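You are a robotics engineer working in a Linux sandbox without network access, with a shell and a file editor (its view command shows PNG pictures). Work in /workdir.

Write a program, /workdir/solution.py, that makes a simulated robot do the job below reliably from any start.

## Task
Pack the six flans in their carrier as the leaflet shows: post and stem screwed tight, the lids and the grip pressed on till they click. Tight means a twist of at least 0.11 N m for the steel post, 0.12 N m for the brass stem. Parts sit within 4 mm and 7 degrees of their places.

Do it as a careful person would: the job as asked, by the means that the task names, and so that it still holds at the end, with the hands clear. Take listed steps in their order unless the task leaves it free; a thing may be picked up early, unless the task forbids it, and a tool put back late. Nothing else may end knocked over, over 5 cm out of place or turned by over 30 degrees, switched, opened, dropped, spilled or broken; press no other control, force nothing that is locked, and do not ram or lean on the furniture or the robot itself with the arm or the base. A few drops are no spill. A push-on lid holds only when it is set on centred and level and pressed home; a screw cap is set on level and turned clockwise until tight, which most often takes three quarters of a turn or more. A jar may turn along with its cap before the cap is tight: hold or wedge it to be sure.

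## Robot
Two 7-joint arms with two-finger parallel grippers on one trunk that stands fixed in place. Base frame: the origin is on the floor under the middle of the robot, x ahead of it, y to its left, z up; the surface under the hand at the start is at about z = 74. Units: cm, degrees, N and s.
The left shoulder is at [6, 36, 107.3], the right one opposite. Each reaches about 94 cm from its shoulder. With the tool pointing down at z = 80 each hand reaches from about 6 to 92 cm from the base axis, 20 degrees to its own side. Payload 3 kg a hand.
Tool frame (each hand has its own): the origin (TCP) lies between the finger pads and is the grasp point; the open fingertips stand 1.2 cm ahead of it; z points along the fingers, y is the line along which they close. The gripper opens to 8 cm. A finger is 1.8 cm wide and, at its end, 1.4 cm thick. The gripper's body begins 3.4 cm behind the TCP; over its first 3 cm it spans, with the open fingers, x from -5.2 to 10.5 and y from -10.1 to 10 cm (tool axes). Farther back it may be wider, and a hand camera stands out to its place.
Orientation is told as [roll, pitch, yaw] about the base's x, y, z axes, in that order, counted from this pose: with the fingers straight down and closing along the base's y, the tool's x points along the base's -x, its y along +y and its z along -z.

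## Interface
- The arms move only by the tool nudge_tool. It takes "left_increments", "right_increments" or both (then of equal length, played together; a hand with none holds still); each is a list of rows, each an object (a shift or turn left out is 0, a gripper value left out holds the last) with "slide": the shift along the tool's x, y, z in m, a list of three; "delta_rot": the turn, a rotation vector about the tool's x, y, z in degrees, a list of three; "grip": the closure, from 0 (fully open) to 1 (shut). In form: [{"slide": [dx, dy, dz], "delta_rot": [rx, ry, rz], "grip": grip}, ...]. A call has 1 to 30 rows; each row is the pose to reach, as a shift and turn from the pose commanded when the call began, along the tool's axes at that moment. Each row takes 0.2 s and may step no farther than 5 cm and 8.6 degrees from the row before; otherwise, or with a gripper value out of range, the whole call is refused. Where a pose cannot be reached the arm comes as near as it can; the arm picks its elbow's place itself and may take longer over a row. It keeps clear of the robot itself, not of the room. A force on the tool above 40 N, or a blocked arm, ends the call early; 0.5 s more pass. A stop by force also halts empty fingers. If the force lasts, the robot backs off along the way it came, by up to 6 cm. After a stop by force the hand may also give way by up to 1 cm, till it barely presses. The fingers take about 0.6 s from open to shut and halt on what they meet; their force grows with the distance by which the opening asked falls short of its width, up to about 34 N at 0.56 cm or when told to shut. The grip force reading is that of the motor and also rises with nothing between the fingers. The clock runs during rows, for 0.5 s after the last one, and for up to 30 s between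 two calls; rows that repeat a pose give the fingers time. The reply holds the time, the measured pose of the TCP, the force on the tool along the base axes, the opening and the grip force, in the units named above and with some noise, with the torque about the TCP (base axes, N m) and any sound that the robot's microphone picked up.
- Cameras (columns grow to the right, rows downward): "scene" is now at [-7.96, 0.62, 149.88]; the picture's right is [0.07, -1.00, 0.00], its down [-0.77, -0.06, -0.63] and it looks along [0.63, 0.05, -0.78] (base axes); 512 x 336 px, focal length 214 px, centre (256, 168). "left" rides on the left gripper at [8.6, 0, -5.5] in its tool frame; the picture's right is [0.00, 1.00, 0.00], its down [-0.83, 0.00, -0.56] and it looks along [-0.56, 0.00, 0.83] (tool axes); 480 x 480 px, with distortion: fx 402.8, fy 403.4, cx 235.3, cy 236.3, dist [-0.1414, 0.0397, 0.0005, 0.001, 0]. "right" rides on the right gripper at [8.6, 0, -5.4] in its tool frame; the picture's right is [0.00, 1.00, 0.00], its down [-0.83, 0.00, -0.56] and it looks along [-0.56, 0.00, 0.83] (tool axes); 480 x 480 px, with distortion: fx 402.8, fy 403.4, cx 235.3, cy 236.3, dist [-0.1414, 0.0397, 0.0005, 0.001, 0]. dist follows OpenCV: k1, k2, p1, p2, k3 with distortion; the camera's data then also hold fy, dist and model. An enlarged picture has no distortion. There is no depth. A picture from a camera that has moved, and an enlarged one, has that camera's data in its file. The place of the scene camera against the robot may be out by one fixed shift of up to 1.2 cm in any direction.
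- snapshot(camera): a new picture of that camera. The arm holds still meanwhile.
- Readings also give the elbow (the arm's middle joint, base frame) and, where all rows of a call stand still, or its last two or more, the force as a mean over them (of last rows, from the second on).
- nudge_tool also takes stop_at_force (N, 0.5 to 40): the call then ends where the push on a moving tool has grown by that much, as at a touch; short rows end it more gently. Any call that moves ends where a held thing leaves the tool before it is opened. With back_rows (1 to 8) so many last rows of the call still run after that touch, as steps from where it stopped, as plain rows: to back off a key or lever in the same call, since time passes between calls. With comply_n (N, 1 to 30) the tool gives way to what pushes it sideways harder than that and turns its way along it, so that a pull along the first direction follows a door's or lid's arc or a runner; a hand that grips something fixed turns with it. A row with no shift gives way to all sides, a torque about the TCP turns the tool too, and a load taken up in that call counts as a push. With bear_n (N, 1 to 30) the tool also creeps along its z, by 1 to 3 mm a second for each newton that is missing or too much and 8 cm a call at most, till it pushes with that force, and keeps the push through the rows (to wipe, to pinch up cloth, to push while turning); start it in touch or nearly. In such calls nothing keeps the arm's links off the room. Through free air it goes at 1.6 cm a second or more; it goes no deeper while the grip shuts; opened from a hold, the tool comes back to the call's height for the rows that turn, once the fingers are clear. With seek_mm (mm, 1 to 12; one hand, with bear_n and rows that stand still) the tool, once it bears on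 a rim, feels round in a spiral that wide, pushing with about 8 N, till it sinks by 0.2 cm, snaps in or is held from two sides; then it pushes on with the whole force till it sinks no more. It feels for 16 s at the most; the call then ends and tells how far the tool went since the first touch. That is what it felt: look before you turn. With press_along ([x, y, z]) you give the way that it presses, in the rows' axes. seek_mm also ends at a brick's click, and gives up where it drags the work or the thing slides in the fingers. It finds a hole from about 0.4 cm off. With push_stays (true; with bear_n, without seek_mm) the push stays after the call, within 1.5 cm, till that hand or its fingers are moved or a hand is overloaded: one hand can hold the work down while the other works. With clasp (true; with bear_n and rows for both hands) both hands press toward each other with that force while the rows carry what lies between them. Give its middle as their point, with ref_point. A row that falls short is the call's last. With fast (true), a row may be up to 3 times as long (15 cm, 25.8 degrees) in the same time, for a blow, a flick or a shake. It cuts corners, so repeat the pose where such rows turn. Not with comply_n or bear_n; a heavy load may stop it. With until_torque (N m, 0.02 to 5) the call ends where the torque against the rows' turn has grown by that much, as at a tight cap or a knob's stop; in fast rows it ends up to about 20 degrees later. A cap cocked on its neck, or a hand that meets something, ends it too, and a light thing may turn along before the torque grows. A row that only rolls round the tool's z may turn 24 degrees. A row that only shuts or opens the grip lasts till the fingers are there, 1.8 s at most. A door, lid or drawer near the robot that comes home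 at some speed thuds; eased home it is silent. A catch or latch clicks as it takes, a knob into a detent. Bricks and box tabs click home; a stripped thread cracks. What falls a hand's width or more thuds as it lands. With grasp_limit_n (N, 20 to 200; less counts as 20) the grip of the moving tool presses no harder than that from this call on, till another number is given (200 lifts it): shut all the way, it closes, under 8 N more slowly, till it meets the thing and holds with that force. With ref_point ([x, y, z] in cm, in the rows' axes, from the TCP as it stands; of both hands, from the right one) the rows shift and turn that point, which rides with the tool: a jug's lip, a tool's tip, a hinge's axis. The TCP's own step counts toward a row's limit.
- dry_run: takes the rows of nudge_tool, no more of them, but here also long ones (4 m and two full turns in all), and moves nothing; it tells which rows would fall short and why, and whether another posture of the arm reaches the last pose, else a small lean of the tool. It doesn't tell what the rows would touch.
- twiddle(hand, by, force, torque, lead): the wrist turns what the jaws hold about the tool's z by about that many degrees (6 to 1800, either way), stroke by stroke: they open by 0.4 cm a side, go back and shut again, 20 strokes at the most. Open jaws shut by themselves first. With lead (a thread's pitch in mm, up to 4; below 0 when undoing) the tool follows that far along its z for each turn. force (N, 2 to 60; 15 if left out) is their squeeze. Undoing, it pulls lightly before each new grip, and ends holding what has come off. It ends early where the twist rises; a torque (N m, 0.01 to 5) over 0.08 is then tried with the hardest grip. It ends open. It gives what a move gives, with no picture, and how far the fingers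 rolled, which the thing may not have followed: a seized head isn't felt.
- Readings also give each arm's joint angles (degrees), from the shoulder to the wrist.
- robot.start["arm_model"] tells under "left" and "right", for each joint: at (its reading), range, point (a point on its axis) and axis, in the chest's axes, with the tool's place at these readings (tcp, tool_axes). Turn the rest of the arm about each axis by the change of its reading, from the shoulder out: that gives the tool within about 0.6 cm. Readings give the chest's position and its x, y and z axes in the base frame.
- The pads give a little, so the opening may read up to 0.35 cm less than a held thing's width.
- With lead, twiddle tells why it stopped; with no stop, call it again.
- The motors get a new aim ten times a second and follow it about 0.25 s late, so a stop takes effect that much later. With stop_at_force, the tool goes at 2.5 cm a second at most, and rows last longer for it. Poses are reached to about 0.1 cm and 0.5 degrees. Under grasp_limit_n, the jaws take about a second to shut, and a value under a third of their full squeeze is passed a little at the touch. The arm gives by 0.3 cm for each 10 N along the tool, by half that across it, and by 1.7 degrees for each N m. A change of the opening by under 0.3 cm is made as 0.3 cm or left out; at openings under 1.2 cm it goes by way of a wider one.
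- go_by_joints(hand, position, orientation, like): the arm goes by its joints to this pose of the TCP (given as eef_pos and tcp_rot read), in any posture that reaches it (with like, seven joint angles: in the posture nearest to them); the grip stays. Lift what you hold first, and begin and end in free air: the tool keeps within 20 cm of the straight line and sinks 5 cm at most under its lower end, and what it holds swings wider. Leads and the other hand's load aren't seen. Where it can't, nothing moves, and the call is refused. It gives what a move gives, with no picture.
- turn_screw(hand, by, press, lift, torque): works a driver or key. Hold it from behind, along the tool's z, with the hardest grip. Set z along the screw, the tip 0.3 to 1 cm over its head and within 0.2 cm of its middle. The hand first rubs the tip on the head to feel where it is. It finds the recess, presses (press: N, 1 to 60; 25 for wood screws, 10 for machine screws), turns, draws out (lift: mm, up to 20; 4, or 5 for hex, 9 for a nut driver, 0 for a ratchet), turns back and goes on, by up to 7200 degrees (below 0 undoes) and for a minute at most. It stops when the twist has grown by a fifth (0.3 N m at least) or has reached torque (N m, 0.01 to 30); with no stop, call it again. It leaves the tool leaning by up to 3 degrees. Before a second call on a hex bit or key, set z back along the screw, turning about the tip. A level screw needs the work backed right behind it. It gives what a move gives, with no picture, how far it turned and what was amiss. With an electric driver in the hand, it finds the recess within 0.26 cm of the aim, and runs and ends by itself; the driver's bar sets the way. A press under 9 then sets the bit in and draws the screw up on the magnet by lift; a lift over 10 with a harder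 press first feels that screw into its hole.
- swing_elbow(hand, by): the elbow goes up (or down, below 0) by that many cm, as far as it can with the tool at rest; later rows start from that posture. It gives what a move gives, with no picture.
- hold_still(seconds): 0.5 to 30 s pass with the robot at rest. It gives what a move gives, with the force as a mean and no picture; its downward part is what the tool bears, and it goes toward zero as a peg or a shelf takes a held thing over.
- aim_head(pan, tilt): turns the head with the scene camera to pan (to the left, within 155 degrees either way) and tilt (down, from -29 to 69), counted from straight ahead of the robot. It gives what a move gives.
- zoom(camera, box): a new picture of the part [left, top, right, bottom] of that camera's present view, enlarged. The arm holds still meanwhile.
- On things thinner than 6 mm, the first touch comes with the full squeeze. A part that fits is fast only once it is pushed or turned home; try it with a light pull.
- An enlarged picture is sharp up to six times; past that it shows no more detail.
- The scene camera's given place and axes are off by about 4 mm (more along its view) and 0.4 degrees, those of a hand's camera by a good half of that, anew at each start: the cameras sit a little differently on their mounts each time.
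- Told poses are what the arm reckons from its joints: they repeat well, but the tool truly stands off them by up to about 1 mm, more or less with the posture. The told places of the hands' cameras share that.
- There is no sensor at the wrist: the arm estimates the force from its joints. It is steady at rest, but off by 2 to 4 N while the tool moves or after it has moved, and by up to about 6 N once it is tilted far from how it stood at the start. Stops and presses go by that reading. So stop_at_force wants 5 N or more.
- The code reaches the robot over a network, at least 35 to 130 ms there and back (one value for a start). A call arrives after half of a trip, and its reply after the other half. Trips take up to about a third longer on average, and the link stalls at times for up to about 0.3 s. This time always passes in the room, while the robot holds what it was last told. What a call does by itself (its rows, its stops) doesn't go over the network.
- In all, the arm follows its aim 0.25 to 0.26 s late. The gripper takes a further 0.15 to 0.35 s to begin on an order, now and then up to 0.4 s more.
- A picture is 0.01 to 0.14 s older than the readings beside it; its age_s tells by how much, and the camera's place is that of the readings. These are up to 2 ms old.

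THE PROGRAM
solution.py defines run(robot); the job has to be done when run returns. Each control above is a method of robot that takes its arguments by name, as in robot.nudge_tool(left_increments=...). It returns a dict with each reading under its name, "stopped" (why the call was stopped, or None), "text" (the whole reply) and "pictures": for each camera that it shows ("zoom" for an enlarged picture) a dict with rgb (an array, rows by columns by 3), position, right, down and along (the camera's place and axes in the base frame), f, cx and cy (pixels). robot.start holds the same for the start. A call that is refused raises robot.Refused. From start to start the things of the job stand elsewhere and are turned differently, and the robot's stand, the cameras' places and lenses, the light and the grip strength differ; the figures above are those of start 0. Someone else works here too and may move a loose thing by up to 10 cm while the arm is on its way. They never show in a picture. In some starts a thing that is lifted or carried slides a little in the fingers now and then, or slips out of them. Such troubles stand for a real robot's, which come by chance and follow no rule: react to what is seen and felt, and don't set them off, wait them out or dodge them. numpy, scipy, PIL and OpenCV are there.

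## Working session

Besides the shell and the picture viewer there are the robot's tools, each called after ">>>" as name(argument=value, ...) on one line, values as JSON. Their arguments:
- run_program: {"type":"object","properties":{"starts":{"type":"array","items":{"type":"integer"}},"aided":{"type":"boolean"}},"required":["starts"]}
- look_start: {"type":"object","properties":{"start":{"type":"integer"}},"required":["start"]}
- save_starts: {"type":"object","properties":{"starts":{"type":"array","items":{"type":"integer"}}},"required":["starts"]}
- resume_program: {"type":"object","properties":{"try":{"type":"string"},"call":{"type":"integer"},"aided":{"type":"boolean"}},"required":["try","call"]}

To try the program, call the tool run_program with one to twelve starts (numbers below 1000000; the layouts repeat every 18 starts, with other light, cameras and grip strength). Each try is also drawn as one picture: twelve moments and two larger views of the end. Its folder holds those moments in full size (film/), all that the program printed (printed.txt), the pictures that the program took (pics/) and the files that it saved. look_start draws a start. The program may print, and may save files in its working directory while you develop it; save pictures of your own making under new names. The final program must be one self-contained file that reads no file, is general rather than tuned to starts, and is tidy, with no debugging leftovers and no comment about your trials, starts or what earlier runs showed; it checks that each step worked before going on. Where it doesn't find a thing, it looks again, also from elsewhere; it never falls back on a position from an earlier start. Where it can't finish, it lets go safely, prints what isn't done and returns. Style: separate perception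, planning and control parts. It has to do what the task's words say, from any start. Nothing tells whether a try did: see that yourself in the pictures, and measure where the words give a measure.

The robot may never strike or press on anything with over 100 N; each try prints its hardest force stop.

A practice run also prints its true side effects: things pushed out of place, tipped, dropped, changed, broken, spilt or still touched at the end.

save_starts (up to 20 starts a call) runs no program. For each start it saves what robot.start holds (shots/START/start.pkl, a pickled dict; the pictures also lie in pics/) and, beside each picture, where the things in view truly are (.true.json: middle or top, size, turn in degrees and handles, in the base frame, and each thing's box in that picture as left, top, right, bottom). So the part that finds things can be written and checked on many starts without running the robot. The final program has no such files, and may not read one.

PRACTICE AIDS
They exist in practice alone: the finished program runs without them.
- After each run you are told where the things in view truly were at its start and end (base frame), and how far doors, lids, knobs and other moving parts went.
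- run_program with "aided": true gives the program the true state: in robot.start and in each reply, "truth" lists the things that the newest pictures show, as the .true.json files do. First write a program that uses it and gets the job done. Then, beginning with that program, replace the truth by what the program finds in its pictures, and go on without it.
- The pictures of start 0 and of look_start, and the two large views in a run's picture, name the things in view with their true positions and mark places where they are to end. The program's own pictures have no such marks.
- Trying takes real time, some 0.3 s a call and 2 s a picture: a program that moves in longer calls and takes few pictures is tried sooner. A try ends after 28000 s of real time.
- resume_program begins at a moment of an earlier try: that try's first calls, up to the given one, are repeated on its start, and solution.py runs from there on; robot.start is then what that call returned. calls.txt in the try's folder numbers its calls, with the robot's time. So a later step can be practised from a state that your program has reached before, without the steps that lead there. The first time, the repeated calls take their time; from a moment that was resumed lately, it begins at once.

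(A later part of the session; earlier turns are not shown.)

```bash
cd /workdir && cat src/d_plan.py src/e_ctrl.py
```

```text
# ---------------------------------------------------------------------------
# Planning
# ---------------------------------------------------------------------------
# A hand's frame lies at the TCP with z up through the wrist, y along the
# closing of the fingers and the camera on its -x side.

SIDES = {"left": 1, "right": -1}
CAMERA = np.array([-8.6, 0.0, 5.5])
WRIST = 20.7
WRIST_OFFSET = 8.8
WRIST_REACH = (23.5, 71.0)
WRIST_TURN = 140.0
STANDOFF = 7.0
ROOM = 3.0
PITCH_RANGE = (-35, 68)
PITCHES = (0, -4, 4, -8, 8, -13, 13, -19, 19, -26, 26)


@dataclass
class Load:
    """A part in the fingers, its width there, its pose in the hand's frame, and where it can be put back."""
    part: Part
    width: float
    hold: Pose
    source: Pose


def shoulder(side):
    return np.array([6.0, 36.0 * SIDES[side], 107.3])


def rest_pose(side):
    return Pose.upright((45.0, 52.0 * SIDES[side]), 103.0)


def unwinding_pose(side):
    place = np.array([62.0, 20.0 * SIDES[side], 110.0])
    return hand_pose(place, middle_yaw(side, place))


def middle_yaw(side, place):
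    """The hand's yaw over a place when its last joint is in the middle of its range."""
    return bearing(place - shoulder(side)) - 45 * SIDES[side]


def hand_pose(place, yaw, pitch=0.0):
    return Pose(np.array(place, float), turn(yaw * UP) @ turn([0, pitch, 0]))


def stance(side, pose):
    """A hand pose as x, y, z, yaw, pitch, the yaw counted the way that the wrist can turn."""
    middle = middle_yaw(side, pose.origin)
    pitch = -np.degrees(np.arcsin(pose.axes[2, 0]))
    return np.r_[pose.origin, middle + wrap(pose.yaw - middle), pitch]


def moved_to(side, pose, place):
    """The hand at another place, with the same yaw and pitch."""
    return hand_pose(place, *stance(side, pose)[3:])


def straight_path(side, start, goal, pace):
    """Hand poses from start to goal, at most pace (cm) and 8 degrees apart."""
    first, last = stance(side, start), stance(side, goal)
    change = last - first
    count = int(np.ceil(max(np.linalg.norm(change[:3]) / pace, np.linalg.norm(change[3:]) / 7.5, 1)))
    return [hand_pose(s[:3], s[3], s[4]) for s in np.linspace(first, last, count + 1)[1:]]


def overreach(side, pose):
    """By how much the wrist would be too far from the shoulder, or too near."""
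    axis = pose.axes[:, 2]
    arm = pose.origin + WRIST * axis - shoulder(side)
    length = np.hypot(np.linalg.norm(np.cross(arm, axis)) - WRIST_OFFSET, arm @ axis)
    return max(WRIST_REACH[0] - length, length - WRIST_REACH[1], 0.0)


def wrist_turn(side, pose):
    return abs(wrap(pose.yaw - middle_yaw(side, pose.origin)))


def strain(side, pose):
    """Zero where the arm can take this pose; otherwise it grows with the shortfall."""
    return overreach(side, pose) + max(0.0, wrist_turn(side, pose) - WRIST_TURN)


def drawn_in(side, pose):
    """The pose, moved toward the shoulder as far as it takes to reach it."""
    inward = heading(bearing(shoulder(side) - pose.origin))
    return min((pose.shifted(by * inward) for by in range(12)), key=lambda near: overreach(side, near))


def finger_points(opening, sides=(-1, 1)):
    return np.vstack([lattice([-0.9, 0, 0.9], np.outer(sides, opening / 2 + np.array(spread)).ravel(), [z])
                      for z, spread in ((-1.2, (0, 1.4)), (0.9, (0, 1.4)), (2.1, (1.2, 2.7)), (3.3, (2.5, 4.2)))])


def hand_points(opening, load=None):
    """Points on the fingers, the gripper, its camera, the wrist and the load."""
    body = lattice([-2.7, 0, 2.7], np.linspace(-10.2, 10.2, 11), [3.4, 8.0])
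    box = lattice([5.2], [-3, 0, 3], [4.5, 8.0])
    camera = lattice([-5.0, -8.0, -11.7], [-1.5, 1.5], [4.7, 9.0])
    points = [finger_points(opening), body, box, camera, turned((4.8, 12.0), (5.0, 20.0), sides=12)]
    return np.vstack(points + ([load.hold.apply(load.part.body)] if load else []))


def crowding(obstacles, points, poses):
    """A cost that grows as the points, at any of these poses, come near the obstacles."""
    gaps = obstacles.gaps(np.vstack([pose.apply(points) for pose in poses]))
    return float(sum(weight * np.sum(np.maximum(wanted - gaps, 0) ** 2)
                     for wanted, weight in ((ROOM, 1), (1.2, 25), (0.2, 1000))))


def backed_off(pose, distance):
    return pose.shifted(distance * pose.axes[:, 2])


def standoff(part):
    """How far from its grasp the hand sees the whole part."""
    return STANDOFF + (4.0 if part is TIER else 0.0)


def grasp_poses(thing, pitch):
    """(cost, hand pose) for the grasps that a thing offers to a hand with this pitch."""
    part = thing.part
    heights = {part.grasp + 0.8 * np.sin(np.radians(abs(pitch))): 0.0}
    if part is MOULD:
        heights[part.height + 0.3] = 6.0
    yaws = HUB_FLATS if part is TIER else np.arange(0, 360, part.symmetry)
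    return [(cost, hand_pose(thing.pose.origin + height * UP, thing.pose.yaw + yaw, pitch))
            for height, cost in heights.items() for yaw in yaws]


def best_grasp(world, thing, side, home=None):
    """The cost and the pose of that hand's best way to take a thing that is to go home."""
    part = thing.part
    obstacles, points = world.obstacles(without=thing), hand_points(part.opening)
    across = max(0.0, -SIDES[side] * thing.pose.origin[1])
    best = (np.inf, None)
    for pitch in PITCHES[:1] if part in SCREWED else PITCHES:
        effort = 0.4 * abs(pitch) + 0.2 * across
        if across > 32 or best[0] < effort + 1:
            break
        if home and all(strain(side, pose) for _, pose in grasp_poses(Thing(part, home), pitch)):
            continue
        for cost, pose in grasp_poses(thing, pitch):
            cost += effort + (wrist_turn(side, pose) / 100) ** 2
            way = [backed_off(pose, share * standoff(part)) for share in (0.0, 0.5, 1.0)]
            if cost < best[0] and not any(strain(side, step) for step in way):
                cost += crowding(obstacles, points, way)
                if cost < best[0]:
                    best = (cost, pose)
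    return best


def choose_grasp(world, things, home, busy_side):
    """Which of these things to take, with which hand and in which pose.

    Easy ones go first, so do those on the side of their home and those that the growing carrier would shut in.
    """
    options = []
    for thing in things:
        distance = apart(thing.pose.origin, world.base.origin)
        urgency = max(0.0, 22 - distance) + (distance - apart(thing.pose.origin, home.origin) if home else 0.0)
        for side in SIDES:
            cost, pose = best_grasp(world, thing, side, home)
            options.append((cost + 2 * (side != busy_side) - urgency, thing, side, pose))
    cost, thing, side, pose = min(options, key=lambda option: option[0])
    return thing, side, pose if cost < 200 else None


def centred_hold(hand, thing):
    """A thing's pose in the hand's frame, once the fingers have centred it."""
    hold = hand.inverse() @ thing.pose
    return Pose(hold.origin * [1, 0, 1], hold.axes)


def choose_slot(world, busy_side):
    """The open slot that is nearest to the thing that is best taken next."""
    slots = world.open_slots()
    things = world.things(slots[0].part)
    if len(slots) == 1 or not things:
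        return slots[0]
    thing = choose_grasp(world, things, None, busy_side)[0]
    return min(slots, key=lambda slot: apart(world.home(slot).origin, thing.pose.origin))


def fallen_grip(thing):
    """The height and the width at which a fallen thing is taken."""
    part = thing.part
    return part.waist if part.waist and thing.pose.tilt > 60 else (part.grasp, part.width)


def righted_hold(thing, grasp, points):
    """How far from upright the hand can bring a thing, while it keeps clear of the table.

    Also gives the hold that a standing thing would then have.
    """
    hold = grasp.inverse() @ thing.pose
    upright = -np.degrees(np.arctan2(hold.axes[0, 2], hold.axes[2, 2]))
    for pitch in np.linspace(np.clip(upright, *PITCH_RANGE), 0, 15):
        hand = hand_pose(np.zeros(3), 0, pitch)
        lowest = (hand @ hold).apply(thing.part.body)[:, 2].min()
        if hand.apply(points)[:, 2].min() > lowest + 0.4:
            break
    return abs(upright - pitch), hand.inverse() @ Pose.upright((hand @ hold).origin, lowest)


def righting_grasps(thing, points):
    """(cost, hand pose, hold) for ways to take a fallen thing so that a turn of the wrist rights it."""
    part, axis = thing.part, thing.pose.axes[:, 2]
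    waist = thing.pose.apply(fallen_grip(thing)[0] * UP)
    tipping = np.degrees(np.arctan2(part.radius, part.height / 2))
    for yaw in bearing(axis) + np.arange(0, 360, 15):
        roll = np.degrees(np.arcsin(abs(axis @ heading(yaw + 90))))
        for pitch in np.arange(*PITCH_RANGE, 5) if roll < 10 else ():
            for shy in (0.0, 0.5, 0.9):
                grasp = backed_off(hand_pose(waist, yaw, pitch), shy)
                lean, hold = righted_hold(thing, grasp, points)
                yield roll + 0.15 * (abs(pitch) + hold.tilt) + 8 * shy + 40 * (lean / tipping) ** 2, grasp, hold


def choose_righting(world, thing, opening):
    """With which hand and in which pose to take a fallen thing, and its hold once it is righted."""
    obstacles, points = world.obstacles(without=thing), hand_points(opening)
    best = (1000.0, None)
    for effort, grasp, hold in sorted(righting_grasps(thing, points), key=lambda option: option[0]):
        way = [backed_off(grasp, share * STANDOFF) for share in (0.0, 0.5, 1.0)]
        for side in SIDES:
            cost = effort + (wrist_turn(side, grasp) / 70) ** 2 + 0.3 * max(0.0, -SIDES[side] * grasp.origin[1])
            if cost < best[0] and not any(strain(side, step) for step in way):
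                best = min(best, (cost + crowding(obstacles, points, way), side, grasp, hold), key=lambda b: b[0])
    if not best[1]:
        raise Mishap(f"no hand can get at the fallen {thing.part.name}")
    print('Righting', round(best[0]), best[1], stance(best[1], best[2]).round(1), round(best[3].tilt))  #DBG
    return best[1:]


def will_be_shut_in(world, thing, packed):
    """Whether a thing gets much harder to take once these slots are filled."""
    later = replace(world, packed=packed, tier=world.base.shifted(TIER_SLOT.offset))
    now, then = (min(best_grasp(state, thing, side)[0] for side in SIDES) for state in (world, later))
    return then > now + 6


def free_spot(world, part, side, near):
    """A place on the table with room around the part, easy to reach and not far from here."""
    obstacles = world.obstacles()

    def cost(place):
        shortfall = overreach(side, Pose(place + 3 * UP)) + overreach(side, Pose(place + [6, 0, 12]))
        return (2 * max(0.0, part.radius + 7 - obstacles.room(place)) ** 2
                + 4 * max(0.0, 23 - apart(place, world.base.origin)) + 50 * shortfall + apart(place, near))

    return Pose(min(lattice(np.arange(36, 69, 2), SIDES[side] * np.arange(-10, 51, 2), [TABLE]), key=cost))


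def choose_placing(world, side, hand, load, home, opening):
    """The yaw, counted from that of home, at which the load is best set down there."""
    obstacles, points = world.obstacles(), hand_points(opening)

    def cost(yaw):
        pose = placing_pose(side, load, home, yaw)
        swing = abs(stance(side, pose)[3] - stance(side, hand)[3])
        twist = pose.tilt / 10 * (wrist_turn(side, pose) / 100) ** 2
        return crowding(obstacles, points, [pose]) + 100 * strain(side, pose) + swing / 90 + twist

    return min(range(0, 360, load.part.symmetry), key=cost)


def placing_pose(side, load, home, yaw):
    pose = home @ Pose(np.zeros(3), turn(yaw * UP)) @ load.hold.inverse()
    return moved_to(side, pose, pose.origin)


def choose_viewpoints(world, place):
    """A hand, and poses from which its camera overlooks a place on the table from four sides."""
    place = np.array([place[0], place[1], TABLE])
    side = min(SIDES, key=lambda side: apart(place, shoulder(side)))
    obstacles, points = world.obstacles(), hand_points(8.0)

    def cost(pose, yaw):
        return (crowding(obstacles, points, [pose]) + 100 * strain(side, pose)
                + apart(pose.origin, place - 8 * heading(yaw)) + abs(wrap(pose.yaw - yaw)) / 10)

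    return side, [min((drawn_in(side, hand_pose(place - back * heading(yaw + by) + 26 * UP, yaw + by))
                       for back in (8, 4, 0, -4) for by in (0, -15, 15, -30, 30)), key=lambda pose: cost(pose, yaw))
                  for yaw in middle_yaw(side, place) + np.array([-130, -45, 45, 130])]


def holder_viewpoint(side, holder):
    """A pose from which the hand's camera sees the holder broadside."""
    poses = [holder @ hand_pose([0, -1.5 * way, 14.0], 90 * way) for way in (1, -1)]
    return drawn_in(side, min(poses, key=lambda pose: abs(pose.yaw) + 10 * strain(side, drawn_in(side, pose))))


def clear_height(obstacles, points, pose):
    """The pose, raised as far as it takes to leave room under the points."""
    for _ in range(30):
        if obstacles.clearance(pose.apply(points)) >= ROOM:
            break
        pose = pose.shifted(0.5 * UP)
    return pose


def path_through(side, corners, pace):
    """Hand poses from the first corner on. The others come twice, so that the arm doesn't cut them."""
    return [pose for a, b in zip(corners, corners[1:]) for pose in (a, *straight_path(side, a, b, pace))][1:]


def level_routes(side, start, goal, gates):
    """Corners of level ways: straight or bent, and reaching the goal directly or from one of these sides."""
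    first, last = stance(side, start), stance(side, goal)
    first[2] = last[2] = max(start.z, goal.z)
    for ending in [[last]] + [[last + np.r_[11 * heading(gate), 0, 0], last] for gate in gates]:
        sideways = np.r_[heading(bearing(ending[0] - first) + 90), 0, 0]
        for bend in (0, -7, 7, -14, 14, -22, 22):
            detour = [(first + ending[0]) / 2 + bend * sideways] if bend else []
            yield [hand_pose(s[:3], s[3], s[4]) for s in (first, *detour, *ending)]


def choose_route(obstacles, points, side, start, goal, load):
    """The upper corners of a way up, across and down, as low as there is room.

    A load is carried over bare table, where it would do no harm if it fell, rather than over things.
    """
    options = []
    for corners in level_routes(side, start, goal, range(0, 360, 30) if load else ()):
        way = corners[:1] + path_through(side, corners, 2.5)
        effort = 0.3 * len(way)
        if load:
            effort += 2 * sum(obstacles.room(pose.origin) < load.part.radius + 1.5 for pose in way)
        options.append((effort, corners, way))
    best = (np.inf, None)
    for effort, corners, way in sorted(options, key=lambda option: option[0])[:30]:
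        swept = np.vstack([pose.apply(points) for pose in way])
        for rise in range(25):
            cost = effort + 0.25 * rise + 20 * max(overreach(side, pose.shifted(rise * UP)) for pose in way)
            if cost < best[0]:
                cost += 3 * crowding(obstacles, swept, [Pose(rise * UP)])
            if cost < best[0]:
                best = (cost, [corner.shifted(rise * UP) for corner in corners])
            if effort + 0.25 * rise >= best[0]:
                break
    return best[1]


# ---------------------------------------------------------------------------
# Control
# ---------------------------------------------------------------------------

TO_TOOL = np.array([-1.0, 1.0, -1.0])   # from the hand's frame to the robot's tool frame
EASY_POSTURE = [0, 15, 0, 110, 0, 55, -45]
FINGERTIP = 1.2
THREAD_PITCH_MM = 1.25
TIGHT = 0.22
PRESSES = (12, 17, 22, 26, 30)


class Cameras:
    """Takes pictures, each with the correction found for its camera."""

    def __init__(self, robot):
        self.robot = robot
        self.corrections = {name: np.zeros(6) for name in ("scene", *SIDES)}

    def aim(self, pan, tilt):
        self.robot.aim_head(pan=pan, tilt=tilt)

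    def look(self, camera):
        return View(self.robot.snapshot(camera=camera)["pictures"][camera], self.corrections[camera])

    def enlarge(self, wide, points):
        """An enlarged scene picture of the part of the wide one that shows these points."""
        pixels = np.clip(wide.project(points), 0, wide.size)
        box = [int(value) for value in (*pixels.min(axis=0), *pixels.max(axis=0))]
        return View(self.robot.zoom(camera="scene", box=box)["pictures"]["zoom"], self.corrections["scene"])


class Arm:
    """One arm with its gripper. Both arms share the newest readings."""

    def __init__(self, robot, side, readings):
        self.robot, self.side, self.readings = robot, side, readings
        self.load = None
        self.clicked = False    # whether a click was heard since the load was taken

    @property
    def pose(self):
        axes = Rotation.from_euler("xyz", self.readings[f"{self.side}_tcp_rot"], degrees=True).as_matrix()
        return Pose(np.array(self.readings[f"{self.side}_eef_pos"], float), axes)

    @property
    def opening(self):
        return self.readings[f"{self.side}_gripper_width"]

    @property
    def points(self):
        return hand_points(self.opening, self.load)

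    def grips(self, width):
        return abs(self.opening - width) < 0.25 + 0.12 * width

    def command(self, control, **arguments):
        try:
            reply = control(**arguments)
        except self.robot.Refused as refusal:
            raise Mishap(f"the {self.side} arm refused a move: {refusal}") from refusal
        self.readings.update(reply)
        self.clicked |= bool(re.search(r"heard.*(snap|click)", reply["text"]))
        if self.load and not self.clicked and ("left the tool" in reply["text"] or not self.grips(self.load.width)):
            name, self.load = self.load.part.name, None
            raise Slip(f"the {name} slipped out of the fingers")
        return reply

    def send(self, rows, **options):
        return self.command(self.robot.nudge_tool, **{f"{self.side}_increments": rows}, **options)

    def move(self, corners, pace, **options):
        """Moves straight from pose to pose. Returns why it was stopped, or None."""
        way, stopped = path_through(self.side, [self.pose, *corners], pace), None
        while way and not stopped:
            way[:1] = straight_path(self.side, self.pose, way[0], pace)
            steps = [self.pose.inverse() @ pose for pose in way[:30]]
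            rows = [{"slide": (TO_TOOL * step.origin / 100).tolist(),
                     "delta_rot": (TO_TOOL * Rotation.from_matrix(step.axes).as_rotvec(degrees=True)).tolist()}
                    for step in steps]
            stopped = self.send(rows, **options)["stopped"]
            way = way[30:] if self.miss(way[:30][-1]) < 0.8 else []
        return stopped

    def miss(self, goal):
        """How far the fingers, or a point 7 cm from them, are from where the goal has them."""
        marks = np.vstack([np.zeros(3), np.diag([7.0, 7.0, -7.0])])
        return float(np.linalg.norm(self.pose.apply(marks) - goal.apply(marks), axis=1).max())

    def reach(self, goal, pace=4.0, within=0.5, by_way_of=()):
        """Goes to a pose through free air."""
        for corners in (by_way_of, (), ()):
            if self.miss(goal) <= within:
                return
            stopped = self.move([*corners, goal], pace)
            if stopped:
                raise Mishap(f"the {self.side} arm was stopped: {stopped}")
            if self.miss(goal) > within + 1.2:
                break
        if self.miss(goal) > within + 0.5:
            raise Shortfall(f"the {self.side} arm fell short of its aim")

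    def unwind(self):
        """Brings the arm, high over the table, into a posture far from the ends of its joints."""
        pose = unwinding_pose(self.side)
        self.rise_to(pose.z)
        self.command(self.robot.go_by_joints, hand=self.side, position=pose.origin.tolist(),
                     orientation=[0, 0, pose.yaw], like=EASY_POSTURE)

    def rise_to(self, z):
        if z > self.pose.z + 0.3:
            self.move([self.pose.at_height(z)], pace=2.0)

    def feel_toward(self, goal, pace, force=5.0):
        """Moves slowly toward a pose. Returns whether it met something on the way."""
        return bool(self.move([goal], pace, stop_at_force=force))

    def set_opening(self, opening):
        self.load = None
        if abs(self.opening - opening) > 0.25:
            self.send([{"grip": float(np.clip(1 - opening / 8, 0, 1))}])

    def straddle(self, part, grasp):
        """Lowers the open fingers round a part."""
        if self.feel_toward(grasp, 0.5, force=6.0) and self.miss(grasp) > 0.4:
            raise Mishap(f"the fingers met something on their way to the {part.name}")

    def pinch(self, part, width):
        self.clicked = False
        self.send([{"grip": 1.0}], grasp_limit_n=part.squeeze)
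        if not self.grips(width):
            raise Mishap(f"the fingers missed the {part.name}")

    def press(self, force, **options):
        """Pushes straight down with this force."""
        if self.pose.tilt > 3:
            options["press_along"] = (TO_TOOL * (-UP @ self.pose.axes)).tolist()
        self.send([{}] * 6, bear_n=force, **options)

    def press_home(self):
        """Pushes harder and harder till the load clicks. Returns whether it did."""
        for force in PRESSES:
            if not self.clicked:
                self.press(force, comply_n=2)
        return self.clicked

    def screw_down(self):
        """Turns what is between the fingers clockwise and lets go. Returns whether it came tight."""
        self.load = None
        for _ in range(3):
            stopped = self.command(self.robot.twiddle, hand=self.side, by=1800, force=20,
                                   torque=TIGHT, lead=THREAD_PITCH_MM)["stopped"]
            if stopped:
                return "torque asked" in stopped
        return False


class Hands:
    """Both arms: one works while the other rests out of its way."""

    def __init__(self, robot, world):
        readings = dict(robot.start)
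        self.world = world
        self.arms = {side: Arm(robot, side, readings) for side in SIDES}
        self.arm = self.arms["left"]

    def spread(self):
        for side, arm in self.arms.items():
            arm.reach(rest_pose(side))

    def travel(self, goal, within=0.5):
        """Takes the working hand to a pose, past the things on the table."""
        try:
            self.follow_route(goal, within)
        except Shortfall:
            print('Unwind')  #DBG
            self.arm.unwind()
            self.follow_route(goal, within)

    def follow_route(self, goal, within):
        arm = self.arm
        if arm.miss(goal) > within:
            route = choose_route(self.world.obstacles(), arm.points, arm.side, arm.pose, goal, arm.load)
            arm.reach(goal, within=within, by_way_of=route)

    def rest(self):
        self.travel(rest_pose(self.arm.side))

    def use(self, side):
        if side != self.arm.side:
            self.rest()
            self.arm = self.arms[side]
        return self.arm
```

```bash
cd /workdir && cat src/f_job.py
```

```text
# ---------------------------------------------------------------------------
# The job: looking
# ---------------------------------------------------------------------------

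HEAD_AIMS = ((0, 48), (12, 44), (-12, 44), (0, 54))
QUARTERS = [Pose.upright((x, y), TABLE) for x in (41, 79) for y in (32, -32)]
PATCHES = lattice([32, 56, 80], [-55, -33, -11, 11, 33, 55], [TABLE])


class Scout:
    """Takes the cameras where they are needed and keeps the world up to date."""

    def __init__(self, robot, hands, world):
        self.cameras, self.hands, self.world = Cameras(robot), hands, world

    def get_bearings(self):
        """Calibrates all cameras on the base, and finds the parts."""
        self.hands.spread()
        self.sight_fixtures()
        for side in SIDES:
            self.calibrate_hand(side)
        self.hands.rest()
        base = self.world.base
        wide = self.sight_fixtures()
        shift = base.origin - self.world.base.origin
        if np.linalg.norm(shift) < 3.5:
            self.cameras.corrections["scene"][:3] += shift @ wide.axes
            self.world.base, self.world.leaflet = base, self.world.leaflet.shifted(shift)
        self.survey()
        self.search_table(self.world.base.origin)

    def sight_fixtures(self):
        cameras, world = self.cameras, self.world
        for aim in HEAD_AIMS:
            cameras.aim(*aim)
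            wide = cameras.look("scene")
            leaflet = find_leaflet(cameras.enlarge(wide, lattice([68, 104], [-45, 45], [TABLE, 102])))
            base = leaflet and find_base(cameras.enlarge(wide, lattice([32, 100], [-42, 42], [TABLE])), leaflet)
            if base:
                world.leaflet, world.base = leaflet, base
                return wide
        raise Mishap("the leaflet or the base is nowhere to be seen")

    def calibrate_hand(self, side):
        self.hands.use(side)
        for height in (14, 16, 18):
            pictures = [self.sight_bare_base(height, SIDES[side] * swing) for swing in (110, 0, -110)]
            correction = calibrate(pictures, self.world.base)
            if correction is not None:
                self.cameras.corrections[side] = correction
                self.sight_deck(height, self.hands.arm.pose)
                return
        raise Mishap(f"the {side} camera's pictures of the base don't agree")

    def sight_bare_base(self, height, swing):
        world, side = self.world, self.hands.arm.side
        for higher in (0, 0, 3, 6):
            over = world.base.origin + (height + higher) * UP
            self.hands.travel(drawn_in(side, hand_pose(over, middle_yaw(side, over) + swing)))
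            view = self.cameras.look(side)
            base = find_bare_base(view, world.base)
            if base:
                world.base = base
                if apart(base.origin, over) < 2.5:
                    return view.picture
        raise Mishap(f"the {side} camera doesn't show the base")

    def survey(self):
        """Finds the loose things anew, as far as the head can see them."""
        self.hands.rest()
        cameras, world = self.cameras, self.world
        wide = cameras.look("scene")
        world.loose = [thing for thing in world.loose if thing.fallen or thing.part in SCREWED
                       or not world.in_plain_sight(wide.position, thing.pose.origin + UP, 2.0)]
        find_missing(world, [(cameras.enlarge(wide, quarter.apply(lattice([-24, 24], [-38, 38], [0, 6]))),
                              quarter, (21, 34)) for quarter in QUARTERS])

    def search(self, places):
        """Looks for missing things with the hands' cameras, at one place after the other."""
        for place in places:
            if not any(self.world.missing(part) for part in PARTS):
                return
            side, viewpoints = choose_viewpoints(self.world, place)
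            arm, views = self.hands.use(side), []
            arm.set_opening(8.0)
            for viewpoint in viewpoints:
                self.hands.travel(viewpoint, within=1.5)
                views.append(self.cameras.look(side))
                for finger in (-1, 1):
                    views[-1].ignore(arm.pose.apply(finger_points(arm.opening, finger)))
            find_strays(views, self.world, place)

    def search_table(self, near):
        self.search(sorted(PATCHES, key=lambda patch: (patch[1] * near[1] < 0, apart(patch, near))))

    def sight_deck(self, height, like=None):
        """Looks down on the carrier, with the hand turned like that, and notes where it stands."""
        world, arm = self.world, self.hands.arm
        if not like:
            middle = middle_yaw(arm.side, world.deck.origin)
            like = hand_pose(world.deck.origin, middle + np.clip(wrap(arm.pose.yaw - middle), -120, 120))
        for _ in range(4):
            over = moved_to(arm.side, like, world.deck.origin + height * UP)
            self.hands.travel(drawn_in(arm.side, clear_height(world.obstacles(), arm.points, over)))
            view = self.cameras.look(arm.side)
            if arm.load:
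                self.sight_load(view)
            deck = find_deck(view, world, tilt=2.0 if world.tier else 0.01)
            if not deck:
                height += 4
                continue
            world.set_deck(deck)
            if apart(deck.origin, over.origin) < 1.0:
                return view
        raise Mishap("the carrier isn't in view")

    def sight_thing(self, thing):
        """Notes where a loose thing stands now."""
        world = self.world
        pose = find_again(self.cameras.look(self.hands.arm.side), world, thing)
        if not pose:
            world.forget(thing)
            raise Mishap(f"the {thing.part.name} isn't where it was")
        if thing.part in world.racked:
            world.set_holder(pose @ thing.pose.inverse() @ world.holder)
        thing.pose = pose

    def still_stands(self, thing):
        """Whether a thing is under the open fingers, where it was seen last."""
        return shows_at(self.cameras.look(self.hands.arm.side), thing.part, thing.pose)

    def sight_load(self, view):
        """Notes how the load sits in the fingers. Returns how far it has slid."""
        arm = self.hands.arm
        pose = arm.pose @ arm.load.hold
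        slide = 0.0 if arm.load.part in SCREWED else find_slide(view, arm.load.part, pose)
        if slide > 0.3:
            print('Slide', round(slide, 2))  #DBG
            arm.load.hold = arm.pose.inverse() @ pose.shifted(-slide * UP)
        return slide

    def sight_seat(self):
        """From just over a slot, notes where the load and the carrier are. Returns whether that is settled."""
        world, arm = self.world, self.hands.arm
        view = self.cameras.look(arm.side)
        self.sight_load(view)
        if arm.load.part is TIER:
            return True
        view.ignore((arm.pose @ arm.load.hold).apply(arm.load.part.body))
        view.ignore(arm.pose.apply(finger_points(arm.opening)))
        deck = confirm_deck(view, world)
        if deck:
            world.set_deck(deck)
        return bool(deck)


# ---------------------------------------------------------------------------
# The job: packing
# ---------------------------------------------------------------------------

ATTEMPTS = 6
RELEASE = 1.3
TIER_GIVE = 0.3     # how far the loose tier dips under a mould that is set down on it
TIER_SKEW = 2.0


class Packer:
    """Takes the leaflet's steps one by one, and checks each of them."""

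    def __init__(self, robot):
        self.world = World()
        self.hands = Hands(robot, self.world)
        self.scout = Scout(robot, self.hands, self.world)
        self.last_hold = None   # the side and pose of the hand that brought the last part

    @property
    def arm(self):
        return self.hands.arm

    def run(self):
        to_do = list(SLOTS)
        try:
            self.scout.get_bearings()
            while to_do:
                slot = choose_slot(self.world, self.arm.side)
                self.pack(slot)
                to_do.remove(slot)
            print("The six flans are packed.")
        except (Mishap, DeadEnd) as trouble:
            print(f"Giving up: {trouble}. Not done: {', '.join(slot.part.name for slot in to_do)}.")
        self.leave()

    def pack(self, slot):
        setback = None
        for _ in range(ATTEMPTS):
            try:
                if setback:
                    self.recover(slot, setback)
                if slot not in self.world.packed:
                    self.keep_grip_free(slot)
                    self.pick(slot.part, self.world.home(slot))
                    self.seat(slot)
                self.check(slot)
                return
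            except Mishap as mishap:
                print(f"Setback: {mishap}.")
                setback = mishap
        raise DeadEnd(f"the {slot.part.name} isn't in its place after {ATTEMPTS} attempts")

    # -- taking and putting down

    def pick(self, part, home=None):
        thing, grasp = self.approach(part, home)
        arm = self.arm
        arm.reach(backed_off(grasp, part.height - part.grasp + 2.0), pace=2.5, within=0.15)
        if part not in SCREWED and not self.scout.still_stands(thing):
            self.world.forget(thing)
            raise Mishap(f"the {part.name} isn't under the fingers")
        arm.straddle(part, grasp)
        self.world.take(thing)
        arm.pinch(part, part.width)
        arm.load = Load(part, part.width, centred_hold(arm.pose, thing), thing.pose)
        arm.reach(grasp.shifted(2.5 * UP), pace=1.0)
        if self.scout.sight_load(self.scout.cameras.look(arm.side)) > 0.5:
            raise Mishap(f"the {part.name} slid in the fingers")

    def approach(self, part, home):
        """Brings an open hand over such a part. Returns the thing and the grasp for it."""
        world = self.world
        things = world.things(part)
        if not things:
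            raise Mishap(f"no {part.name} is in sight")
        for _ in range(4):
            thing, side, grasp = choose_grasp(world, things, home, self.arm.side)
            if not grasp:
                raise Mishap(f"no hand can get at the {part.name}")
            things, before = [thing], thing.pose
            if part is TIER and side != self.arm.side:
                # The tier will hide the carrier from the hand that brings it.
                self.hands.use(side)
                self.scout.sight_deck(17.0)
            self.hands.use(side).set_opening(part.opening)
            self.hands.travel(holder_viewpoint(side, world.holder) if part in world.racked
                              else backed_off(grasp, standoff(part)))
            if part in world.racked or part not in SCREWED:
                self.scout.sight_thing(thing)
            if apart(thing.pose.origin, before.origin) < 1.2 and abs(wrap(thing.pose.yaw - before.yaw)) < 6:
                grasp = thing.pose @ before.inverse() @ grasp
                self.hands.travel(backed_off(grasp, standoff(part)), within=1.5)
                return thing, grasp
        raise Mishap(f"the {part.name} doesn't stay put")

    def set_down(self, place):
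        """Stands the load on the table or in the holder."""
        world, arm, load, part = self.world, self.arm, self.arm.load, self.arm.load.part
        opening = min(load.width + 2.0, 8.0)
        yaw = choose_placing(world, arm.side, arm.pose, load, place, opening)
        goal = placing_pose(arm.side, load, place, yaw)
        if arm.miss(goal.at_height(arm.pose.z)) > 0.6 or arm.pose.z > goal.z + 3:
            self.hands.travel(goal.shifted(3.0 * UP), within=0.15)
        arm.feel_toward(goal.shifted(-0.8 * UP), 0.3)
        self.note_standing(part, Pose.upright((arm.pose @ load.hold).origin, place.z, place.yaw + yaw))
        arm.set_opening(opening)
        arm.reach(backed_off(goal, part.height - part.grasp + 2.5 + goal.tilt / 20), pace=2.0)

    def note_standing(self, part, pose):
        world = self.world
        world.loose.append(Thing(part, pose))
        if part in SCREWED and apart(pose.origin, world.socket(part).origin) < 1.0:
            world.racked.append(part)

    def stand_up(self, thing):
        """Picks up a fallen thing and stands it on a free part of the table."""
        world, part, width = self.world, thing.part, fallen_grip(thing)[1]
        opening = min(width + 2.4, 8.0)
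        side, grasp, hold = choose_righting(world, thing, opening)
        arm = self.hands.use(side)
        arm.set_opening(opening)
        self.hands.travel(backed_off(grasp, STANDOFF), within=0.15)
        world.take(thing)
        arm.straddle(part, grasp)
        arm.pinch(part, width)
        arm.load = Load(part, width, hold, free_spot(world, part, side, grasp.origin))
        arm.reach(grasp.shifted(2.5 * UP), pace=1.0)
        self.set_down(arm.load.source)

    def keep_grip_free(self, slot):
        """Before a level is built, moves the grip aside if that level would shut it in."""
        world = self.world
        if slot is TIER_SLOT or not world.packed:
            built = SLOTS[:-1] if world.packed else SLOTS[:SLOTS.index(TIER_SLOT)]
            if any(will_be_shut_in(world, grip, built) for grip in world.things(GRIP)):
                self.pick(GRIP)
                self.set_down(free_spot(world, GRIP, self.arm.side, self.arm.pose.origin))

    # -- fitting

    def seat(self, slot):
        """Sets the load in its slot, makes it fast and lets go of it."""
        world, arm, part = self.world, self.arm, slot.part
        yaw = choose_placing(world, arm.side, arm.pose, arm.load, world.home(slot), part.width + RELEASE)

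        def goal(above=0.0):
            return placing_pose(arm.side, arm.load, world.home(slot), yaw).shifted(above * UP)

        def is_down():
            return arm.clicked or arm.pose.z < goal(part.gap - TIER_GIVE * (slot.on_tier and part is MOULD)).z

        self.last_hold = (arm.side, goal())
        self.hands.travel(goal(part.entry + 0.9))
        if not self.scout.sight_seat():
            print('Resight')  #DBG
            self.scout.sight_deck(13.0, goal())
            self.hands.travel(goal(part.entry + 0.9))
        arm.reach(goal(part.entry + 0.6), within=0.13)
        arm.feel_toward(goal(-0.6), 0.25)
        print(part.name, 'gap', round(arm.pose.z - goal().z, 2))  #DBG
        if not is_down():
            arm.press(9, seek_mm=4)
            print('Seek', part.name, round(arm.pose.z - goal().z, 2))  #DBG
            if not is_down():
                raise Mishap(f"the {part.name} doesn't find its seat")
        if part in PRESSED and not arm.press_home():
            raise Mishap(f"the {part.name} didn't click")
        world.pack(slot)
        if part in SCREWED and arm.screw_down():
            world.tight.append(slot)
        self.let_go(slot)

    def let_go(self, slot):
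        arm = self.arm
        self.last_hold = (arm.side, arm.pose)
        arm.set_opening(slot.part.width + RELEASE)
        arm.rise_to(self.world.home(slot).z + slot.part.height + 2.4)

    def take_hold(self, slot):
        """Closes the fingers again on the part that was brought last."""
        (side, like), part = self.last_hold, slot.part
        arm = self.hands.use(side)
        grasp = moved_to(side, like, self.world.home(slot).origin + part.grasp * UP)
        arm.set_opening(part.opening)
        self.hands.travel(grasp.shifted((part.height - part.grasp + 2.4) * UP), within=0.15)
        arm.straddle(part, grasp)
        arm.pinch(part, part.width)

    # -- checking

    def check(self, slot):
        if slot.part in SCREWED:
            self.check_screwed(slot)
        else:
            self.check_by_sight(slot)
        if slot is TIER_SLOT or any(later.part is STEM for later in self.world.open_slots()):
            self.line_up_tier(slot)

    def check_by_sight(self, slot):
        for height in (17.0, 21.0):
            view = self.scout.sight_deck(height)
            if shows_at(view, slot.part, self.world.home(slot)):
                return
        if slot.part is MOULD:
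            self.world.packed.remove(slot)
        raise Mishap(f"the {slot.part.name} doesn't show in its place")

    def check_screwed(self, slot):
        """Touches the top of the post or stem to feel that it is down, and tightens it if need be."""
        world, arm = self.world, self.arm
        for _ in range(2):
            top = moved_to(arm.side, arm.pose, world.home(slot).origin + (slot.part.height + FINGERTIP) * UP)
            self.hands.travel(top.shifted(1.2 * UP))
            arm.set_opening(0.0)
            arm.feel_toward(top.shifted(-0.7 * UP), 0.2)
            proud = arm.pose.z - top.z
            print(slot.part.name, 'proud', round(proud, 2))  #DBG
            arm.rise_to(top.z + 2.0)
            if proud < -0.5:
                world.packed.remove(slot)
                raise Mishap(f"the {slot.part.name} isn't on its thread")
            self.scout.sight_deck(17.0)
            if proud < 0.35 and slot in world.tight:
                return
            print('Again', slot.part.name, round(proud, 2))  #DBG
            self.take_hold(slot)
            arm = self.arm
            if arm.screw_down():
                world.tight.append(slot)
            self.let_go(slot)
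        raise Mishap(f"the {slot.part.name} isn't screwed down tight")

    def line_up_tier(self, handle):
        """Turns the tier, by its hub or by a lid's knob, till its rings stand over those of the base."""
        world = self.world
        for _ in range(3):
            print('Skew' if abs(world.skew) > TIER_SKEW else 'skew', round(world.skew, 1))  #DBG
            if abs(world.skew) < TIER_SKEW:
                return
            self.take_hold(handle)
            post = Pose(world.tier.origin)
            back = post @ Pose.upright((0, 0), 0, -world.skew) @ post.inverse()
            self.arm.feel_toward(back @ self.arm.pose, 0.1, force=8.0)
            self.let_go(handle)
            self.scout.sight_deck(17.0)
        if abs(world.skew) > 2 * TIER_SKEW:
            raise Mishap("the tier doesn't line up with the base")

    # -- setbacks

    def clear_hand(self):
        """Puts back what the hand holds, and lifts it clear."""
        arm = self.arm
        if arm.load:
            if apart(arm.pose.origin, arm.load.source.origin) > 2:
                arm.rise_to(arm.pose.z + arm.load.part.entry + 1.0)
            self.set_down(arm.load.source)
        arm.set_opening(float(np.clip(arm.opening + 1.2, 3.0, 8.0)))
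        arm.rise_to(min(arm.pose.z + 7.0, rest_pose(arm.side).z))

    def recover(self, slot, setback):
        """Clears the hand, finds all things anew, and stands up those that have fallen."""
        self.clear_hand()
        here = self.arm.pose.origin
        self.scout.search([here])
        if isinstance(setback, Slip):
            self.follow_up_slip(slot, here)
        self.scout.survey()
        self.scout.search_table(here)
        if slot not in self.world.packed and not self.world.things(slot.part):
            raise DeadEnd(f"no {slot.part.name} is to be found on the table")
        for thing in [thing for thing in self.world.loose if thing.fallen]:
            self.stand_up(thing)
        self.scout.sight_deck(17.0)

    def follow_up_slip(self, slot, here):
        """Notes a part that has dropped straight into its slot or socket. The next steps check on it."""
        world, part = self.world, slot.part
        fallen = next((thing for thing in world.things(part) if thing.fallen), None)
        if fallen and fallen.pose.tilt < 6 and part not in PRESSED:
            here = fallen.pose.origin
        elif fallen or part not in SCREWED or not world.missing(part):
            return
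        if apart(here, world.home(slot).origin) < 0.6:
            world.pack(slot)
        elif part in SCREWED and apart(here, world.socket(part).origin) < 1.0:
            self.note_standing(part, world.socket(part))
        else:
            return
        world.loose = [thing for thing in world.loose if thing is not fallen]

    def leave(self):
        try:
            if self.world.base:
                self.clear_hand()
                self.hands.rest()
        except Mishap as mishap:
            print(f"The hand isn't back at rest: {mishap}.")


def run(robot):
    Packer(robot).run()
```

```bash
cd /workdir && ls dev runs | head -120 && cat dev/log.py dev/inject.py dev/tr.sh dev/tl.py dev/tf.py dev/ed.py
```

```text
dev:
b_see_old.py
drop.py
e1.py
e2.py
e3.py
e4.py
e5.py
e6.py
e7.py
ed.py
inject.py
log.py
mont.py
showlog.py
sol.py
t1.py
t10.py
t2.py
t3.py
t4.py
t5.py
t6.py
t7.py
t8.py
t9.py
tf.py
tl.py
tr.sh
vis.py
xlib.py

runs:
002_start0
003_start0
004_start0
005_start0
006_start0
007_start0
008_start0
009_start0
010_start1
010_start15
010_start5
011_start20
011_start21
011_start22
011_start24
011_start25
011_start26
011_start27
011_start28
011_start29
011_start30
011_start31
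011_start32
012_start20
012_start21
012_start22
013_start21
013_start22
013_start23
013_start24
013_start25
013_start26
013_start27
013_start28
013_start29
013_start30
014_start21
014_start23
014_start26
014_start28
014_start33
014_start34
014_start35
014_start36
014_start37
014_start38
014_start39
014_start40
015_start21
015_start23
015_start26
015_start28
016_start21
016_start23
016_start26
016_start28


# ---- development wrapper
import builtins, traceback, pickle as _pk, time as _time
_run = run; _QUIET = False
class _Spy:
    def __init__(s, robot):
        s._r = robot; s.start = robot.start; s.Refused = robot.Refused; s.n = 0; s.f = open('trace.txt', 'w'); s.log = []
        s.T = robot.start.get('truth'); s.read = dict(robot.start); s.t = 0; s.rel = None; s.H = list(s.T or [])
    def __getattr__(s, name):
        fn = getattr(s._r, name)
        def call(**kw):
            r = fn(**kw); s.n += 1; s.read.update(r)
            side = kw.get('hand') or ('left' if 'left_increments' in kw else 'right' if 'right_increments' in kw else None)
            rows = kw.get(f'{side}_increments')
            opts = {k: (np.round(v, 2).tolist() if isinstance(v, list) else v) for k, v in kw.items() if 'increments' not in k and k != 'hand'}
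            line = f"{s.n} t{s.read['time']} {name.replace('nudge_tool','n')} {opts or ''}"
            if side:
                g = lambda k: s.read[f'{side}_{k}']
                line += f" {side[0].upper()} {len(rows) if rows else ''}{'g' if rows and 'grip' in rows[0] else ''} p{g('eef_pos')} r{g('tcp_rot')} F{g('wrist_force')} w{g('gripper_width')}"
                extra = [l[:170] for l in r['text'].split('\n') if l.strip() and not l.startswith(('time', 'left_', 'right_', 'chest', 'head ', 'left joints', 'right joints'))]
                if extra: line += ' | ' + ' | '.join(extra)
            T = r.get('truth'); ev = ''
            if T and s.T:
                held = None
                if side and s.read[f'{side}_grasp_force'] > 8:
                    H = Pose(np.array(g('eef_pos')), Rotation.from_euler('xyz', g('tcp_rot'), degrees=True).as_matrix())
                    t = min(T, key=lambda t: np.linalg.norm(H.apply([0, 0, -1.3]) - t['centre']))
                    rel = H.inverse().apply(t['centre'])
                    if np.linalg.norm(rel) < 4.5:
                        held = t; line += f" HELD {t['name'].split()[-1]} {rel.round(2)} tilt{t['tilt']}"
                        now = np.r_[rel, abs(t['tilt'] - H.tilt) / 10]
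                        if s.rel is not None and np.abs(now - s.rel).max() > 0.22: ev += f" SLID {t['name']} {s.rel.round(2)} -> {now.round(2)}"
                        s.rel = now
                if side and held is None: s.rel = None
                for t in T:
                    same = [np.linalg.norm(np.subtract(t['centre'], o['centre'])) for o in s.H if o['name'] == t['name']]
                    if not same or min(same) > 0.05: s.H.append(t)
                    if t is not held and same and 0.7 < min(same) < 12 and (side or 0) and 'lid' not in t['name'] or t is not held and same and 0.7 < min(same) < 12 and side: ev += f" MOVED {t['name']} by>={min(same):.1f} to {t['centre']} yaw{t['yaw']} tilt{t['tilt']}"
                s.T = T
            s.f.write(line + ev + '\n'); s.f.flush()
            if ev and not _QUIET: builtins.print(f"[{s.n} t{s.read['time']}]" + ev)
            if r.get('pictures'):
                job = _jobs[-1]
                s.log.append(dict(n=s.n, name=name, camera=kw.get('camera'), truth=T, pic=list(r['pictures'].values())[0], cor={k: v.copy() for k, v in job.scout.cameras.corrections.items()},
                    read={k: v for k, v in s.read.items() if k.startswith(('left_', 'right_'))}, stack=[f.name for f in traceback.extract_stack()[-7:-1]],
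                    packed=[SLOTS.index(x) for x in job.world.packed], poses={k: (getattr(job.world, k).origin, getattr(job.world, k).axes) for k in ('leaflet', 'holder', 'base', 'tier') if getattr(job.world, k)},
                    loose=[(t.part.name, t.pose.origin, t.pose.axes, t.fallen) for t in job.world.loose], racked=[p.name for p in job.world.racked], place=_place[0],
                    load=job.arm.load and (job.arm.load.part.name, job.arm.load.hold.origin, job.arm.load.hold.axes), side=job.arm.side))
            return r
        return call
_jobs = []; _place = [None]; _cv = choose_viewpoints
def choose_viewpoints(world, place): _place[0] = np.array(place); return _cv(world, place)
_init = Packer.__init__
def _init2(self, robot): _jobs.append(self); _init(self, robot)
Packer.__init__ = _init2
def run(robot):
    global print
    np.set_printoptions(suppress=True, precision=2, linewidth=200)
    spy = _Spy(robot)
    def print(*a):
        text = ' '.join(map(str, a)); spy.f.write('## ' + text + '\n'); spy.f.flush()
        if text[:1].isupper(): builtins.print(f'[{spy.n}]', text)
    try: _run(spy)
    except Exception: builtins.print(traceback.format_exc()[-900:])
    builtins.print('packed', len(_jobs[-1].world.packed), 'cpu', round(_time.process_time()))
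    _pk.dump(spy.log, open('log.pkl', 'wb')); _pk.dump(spy.T, open('end.pkl', 'wb'))

# ---- practice only: let go of loads on the way, to exercise the recovery
_RATE = {MOULD: 0.2, LID: 0.2, POST: 0.4, TIER: 0.4, STEM: 0.4, GRIP: 0.4}
_send = Arm.send; _state = {}
def _send2(self, rows, **options):
    spy = self.robot
    if 'rng' not in _state: _state['rng'] = np.random.default_rng(_SEED + int(np.asarray(spy.start['pictures']['scene']['rgb']).sum())); _state['done'] = set()
    rng = _state['rng']; k = len(_jobs[-1].world.packed)
    names = [f.name for f in traceback.extract_stack()]
    if self.load and len(rows) > 5 and 'seat' in names and 'travel' in names and k not in _state['done']:
        _state['done'].add(k)
        if rng.random() < _RATE[self.load.part]:
            at = int(rng.integers(0, len(rows) - 1))
            rows = [dict(r, grip=max(0.0, 1 - (self.opening + 1.0) / 8)) if i >= at else r for i, r in enumerate(rows[:at + 2])]
            name = self.load.part.name; self.load = None
            _send(self, rows, **options); spy.hold_still(seconds=1)
            t = min([t for t in spy.T if t['name'].split()[-1] == name.split()[-1]], key=lambda t: apart(t['centre'], self.pose.origin) - 20 * (t['tilt'] > 3), default=None)
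            print('DROP', k, name, self.pose.origin.round(0), 'r', round(apart(self.pose.origin, _jobs[-1].world.base.origin)), '->', t and (t['centre'], t['tilt']))
            raise Slip('dropped')
    return _send(self, rows, **options)
Arm.send = _send2
_QUIET = True; _SEED = 0
#!/bin/sh
# run from to
awk -v a=$2 -v b=$3 '$1!="##"{n=$1} n>=a && n<=b' /workdir/runs/$1/trace.txt | sed -e "s/snapshot {'camera': //" -e 's/; the commanded pose[^A-Z|]*//' -e 's/the force on the tool changed by as much as was asked/FORCE/' -e "s/'stop_at_force': /saf/" -e "s/'grasp_limit_n': /lim/" -e 's/ (left hand)//;s/ (right hand)//' -e 's/, /,/g' -e 's/  */ /g' -e 's/ SLID.*//' | cut -c1-${4:-210}
import sys,glob,pickle,time; sys.path.insert(0,'/workdir/dev')
import sol
from sol import *
import vis
np.set_printoptions(suppress=True,precision=2,linewidth=200)
PARTS={p.name:p for p in (MOULD,LID,POST,TIER,STEM,GRIP)}
def log(run): return pickle.load(open(f'/workdir/runs/{run}/log.pkl','rb'))
def view(e): return View(e['pic'],e['cor'][e['camera']])
def world(e): return World(**{k:Pose(*v) for k,v in e['poses'].items()},loose=[Thing(PARTS[n],Pose(o,a),*f) for n,o,a,*f in e['loose']],racked=[PARTS[n] for n in e.get('racked',[])],packed=[SLOTS[i] for i in e['packed']])
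def hand(e,side=None):
    side=side or e['side']; r=e['read']; return Pose(np.array(r[side+'_eef_pos']),Rotation.from_euler('xyz',r[side+'_tcp_rot'],degrees=True).as_matrix())
def draw(v,items=(),text='',k=1):
    im=cv2.resize(np.array(v.picture['rgb']),None,fx=k,fy=k,interpolation=cv2.INTER_CUBIC)
    for shape,pose in items:
        for q in (v.project(pose.apply(outline(v,shape,pose,50)[0]))+.5)*k: cv2.circle(im,(int(q[0]),int(q[1])),1,(0,255,0),-1)
    cv2.putText(im,str(text),(3,14),0,0.5,(255,255,0)); return im
exec(open('/workdir/dev/tl.py').read())
def groups(pat):
    for run in sorted(sum((glob.glob('/workdir/runs/'+p) for p in pat.split()),[])):
        run=run.split('/')[-1]; L=[e for e in log(run) if 'search' in e['stack']]
        for i in range(0,len(L)-3,4): yield run,L[i:i+4]
def views_of(G):
    V=[]
    for e in G:
        v=view(e)
        for f in (-1,1): v.ignore(hand(e).apply(finger_points(8.0,f)))
        V.append(v)
    return V
def strays(G,within=13):
    """true things near the place that aren't standing or packed"""
    e=G[-1]; seen={}
    for g in G:
        for t in g['truth']: seen[(t['name'],tuple(np.round(np.array(t['centre'])/1.5)))]=t
    out=[]
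    for t in seen.values():
        p=[p for n,p in PARTS.items() if n.split()[-1]==t['name'].split()[-1]]
        if p and apart(t['centre'],e['place'])<within and t['tilt']>4 and all(any(np.linalg.norm(np.subtract(t['centre'],q['centre']))<0.3 for q in g['truth']) for g in G[::3]) and not any(np.linalg.norm(np.subtract(t['centre'],q['centre']))<1 for _,q in out): out.append((p[0],t))
    return out
def crop(v,c,half,n=180,items=()):
    k=n/(2*half/v.pixel_size(c)); q=v.project(c)
    M=np.array([[k,0,n/2-k*q[0]],[0,k,n/2-k*q[1]]]); im=cv2.warpAffine(np.array(v.picture['rgb']),M,(n,n),flags=cv2.INTER_CUBIC)
    for shape,pose in items:
        for u in v.project(pose.apply(outline(v,shape,pose,30)[0]))@M[:,:2].T+M[:,2]: cv2.circle(im,(int(u[0]),int(u[1])),1,(0,255,0),-1)
    return im
def sub(p,*pairs):
    p='/workdir/'+p; s=open(p).read()
    for a,b in pairs:
        assert s.count(a)==1,(p,a,s.count(a))
        s=s.replace(a,b)
    open(p,'w').write(s)
def between(p,a,b,new):
    p='/workdir/'+p; s=open(p).read(); i=s.index(a); j=s.index(b,i+1) if b else len(s)
    open(p,'w').write(s[:i]+new+s[j:])
```

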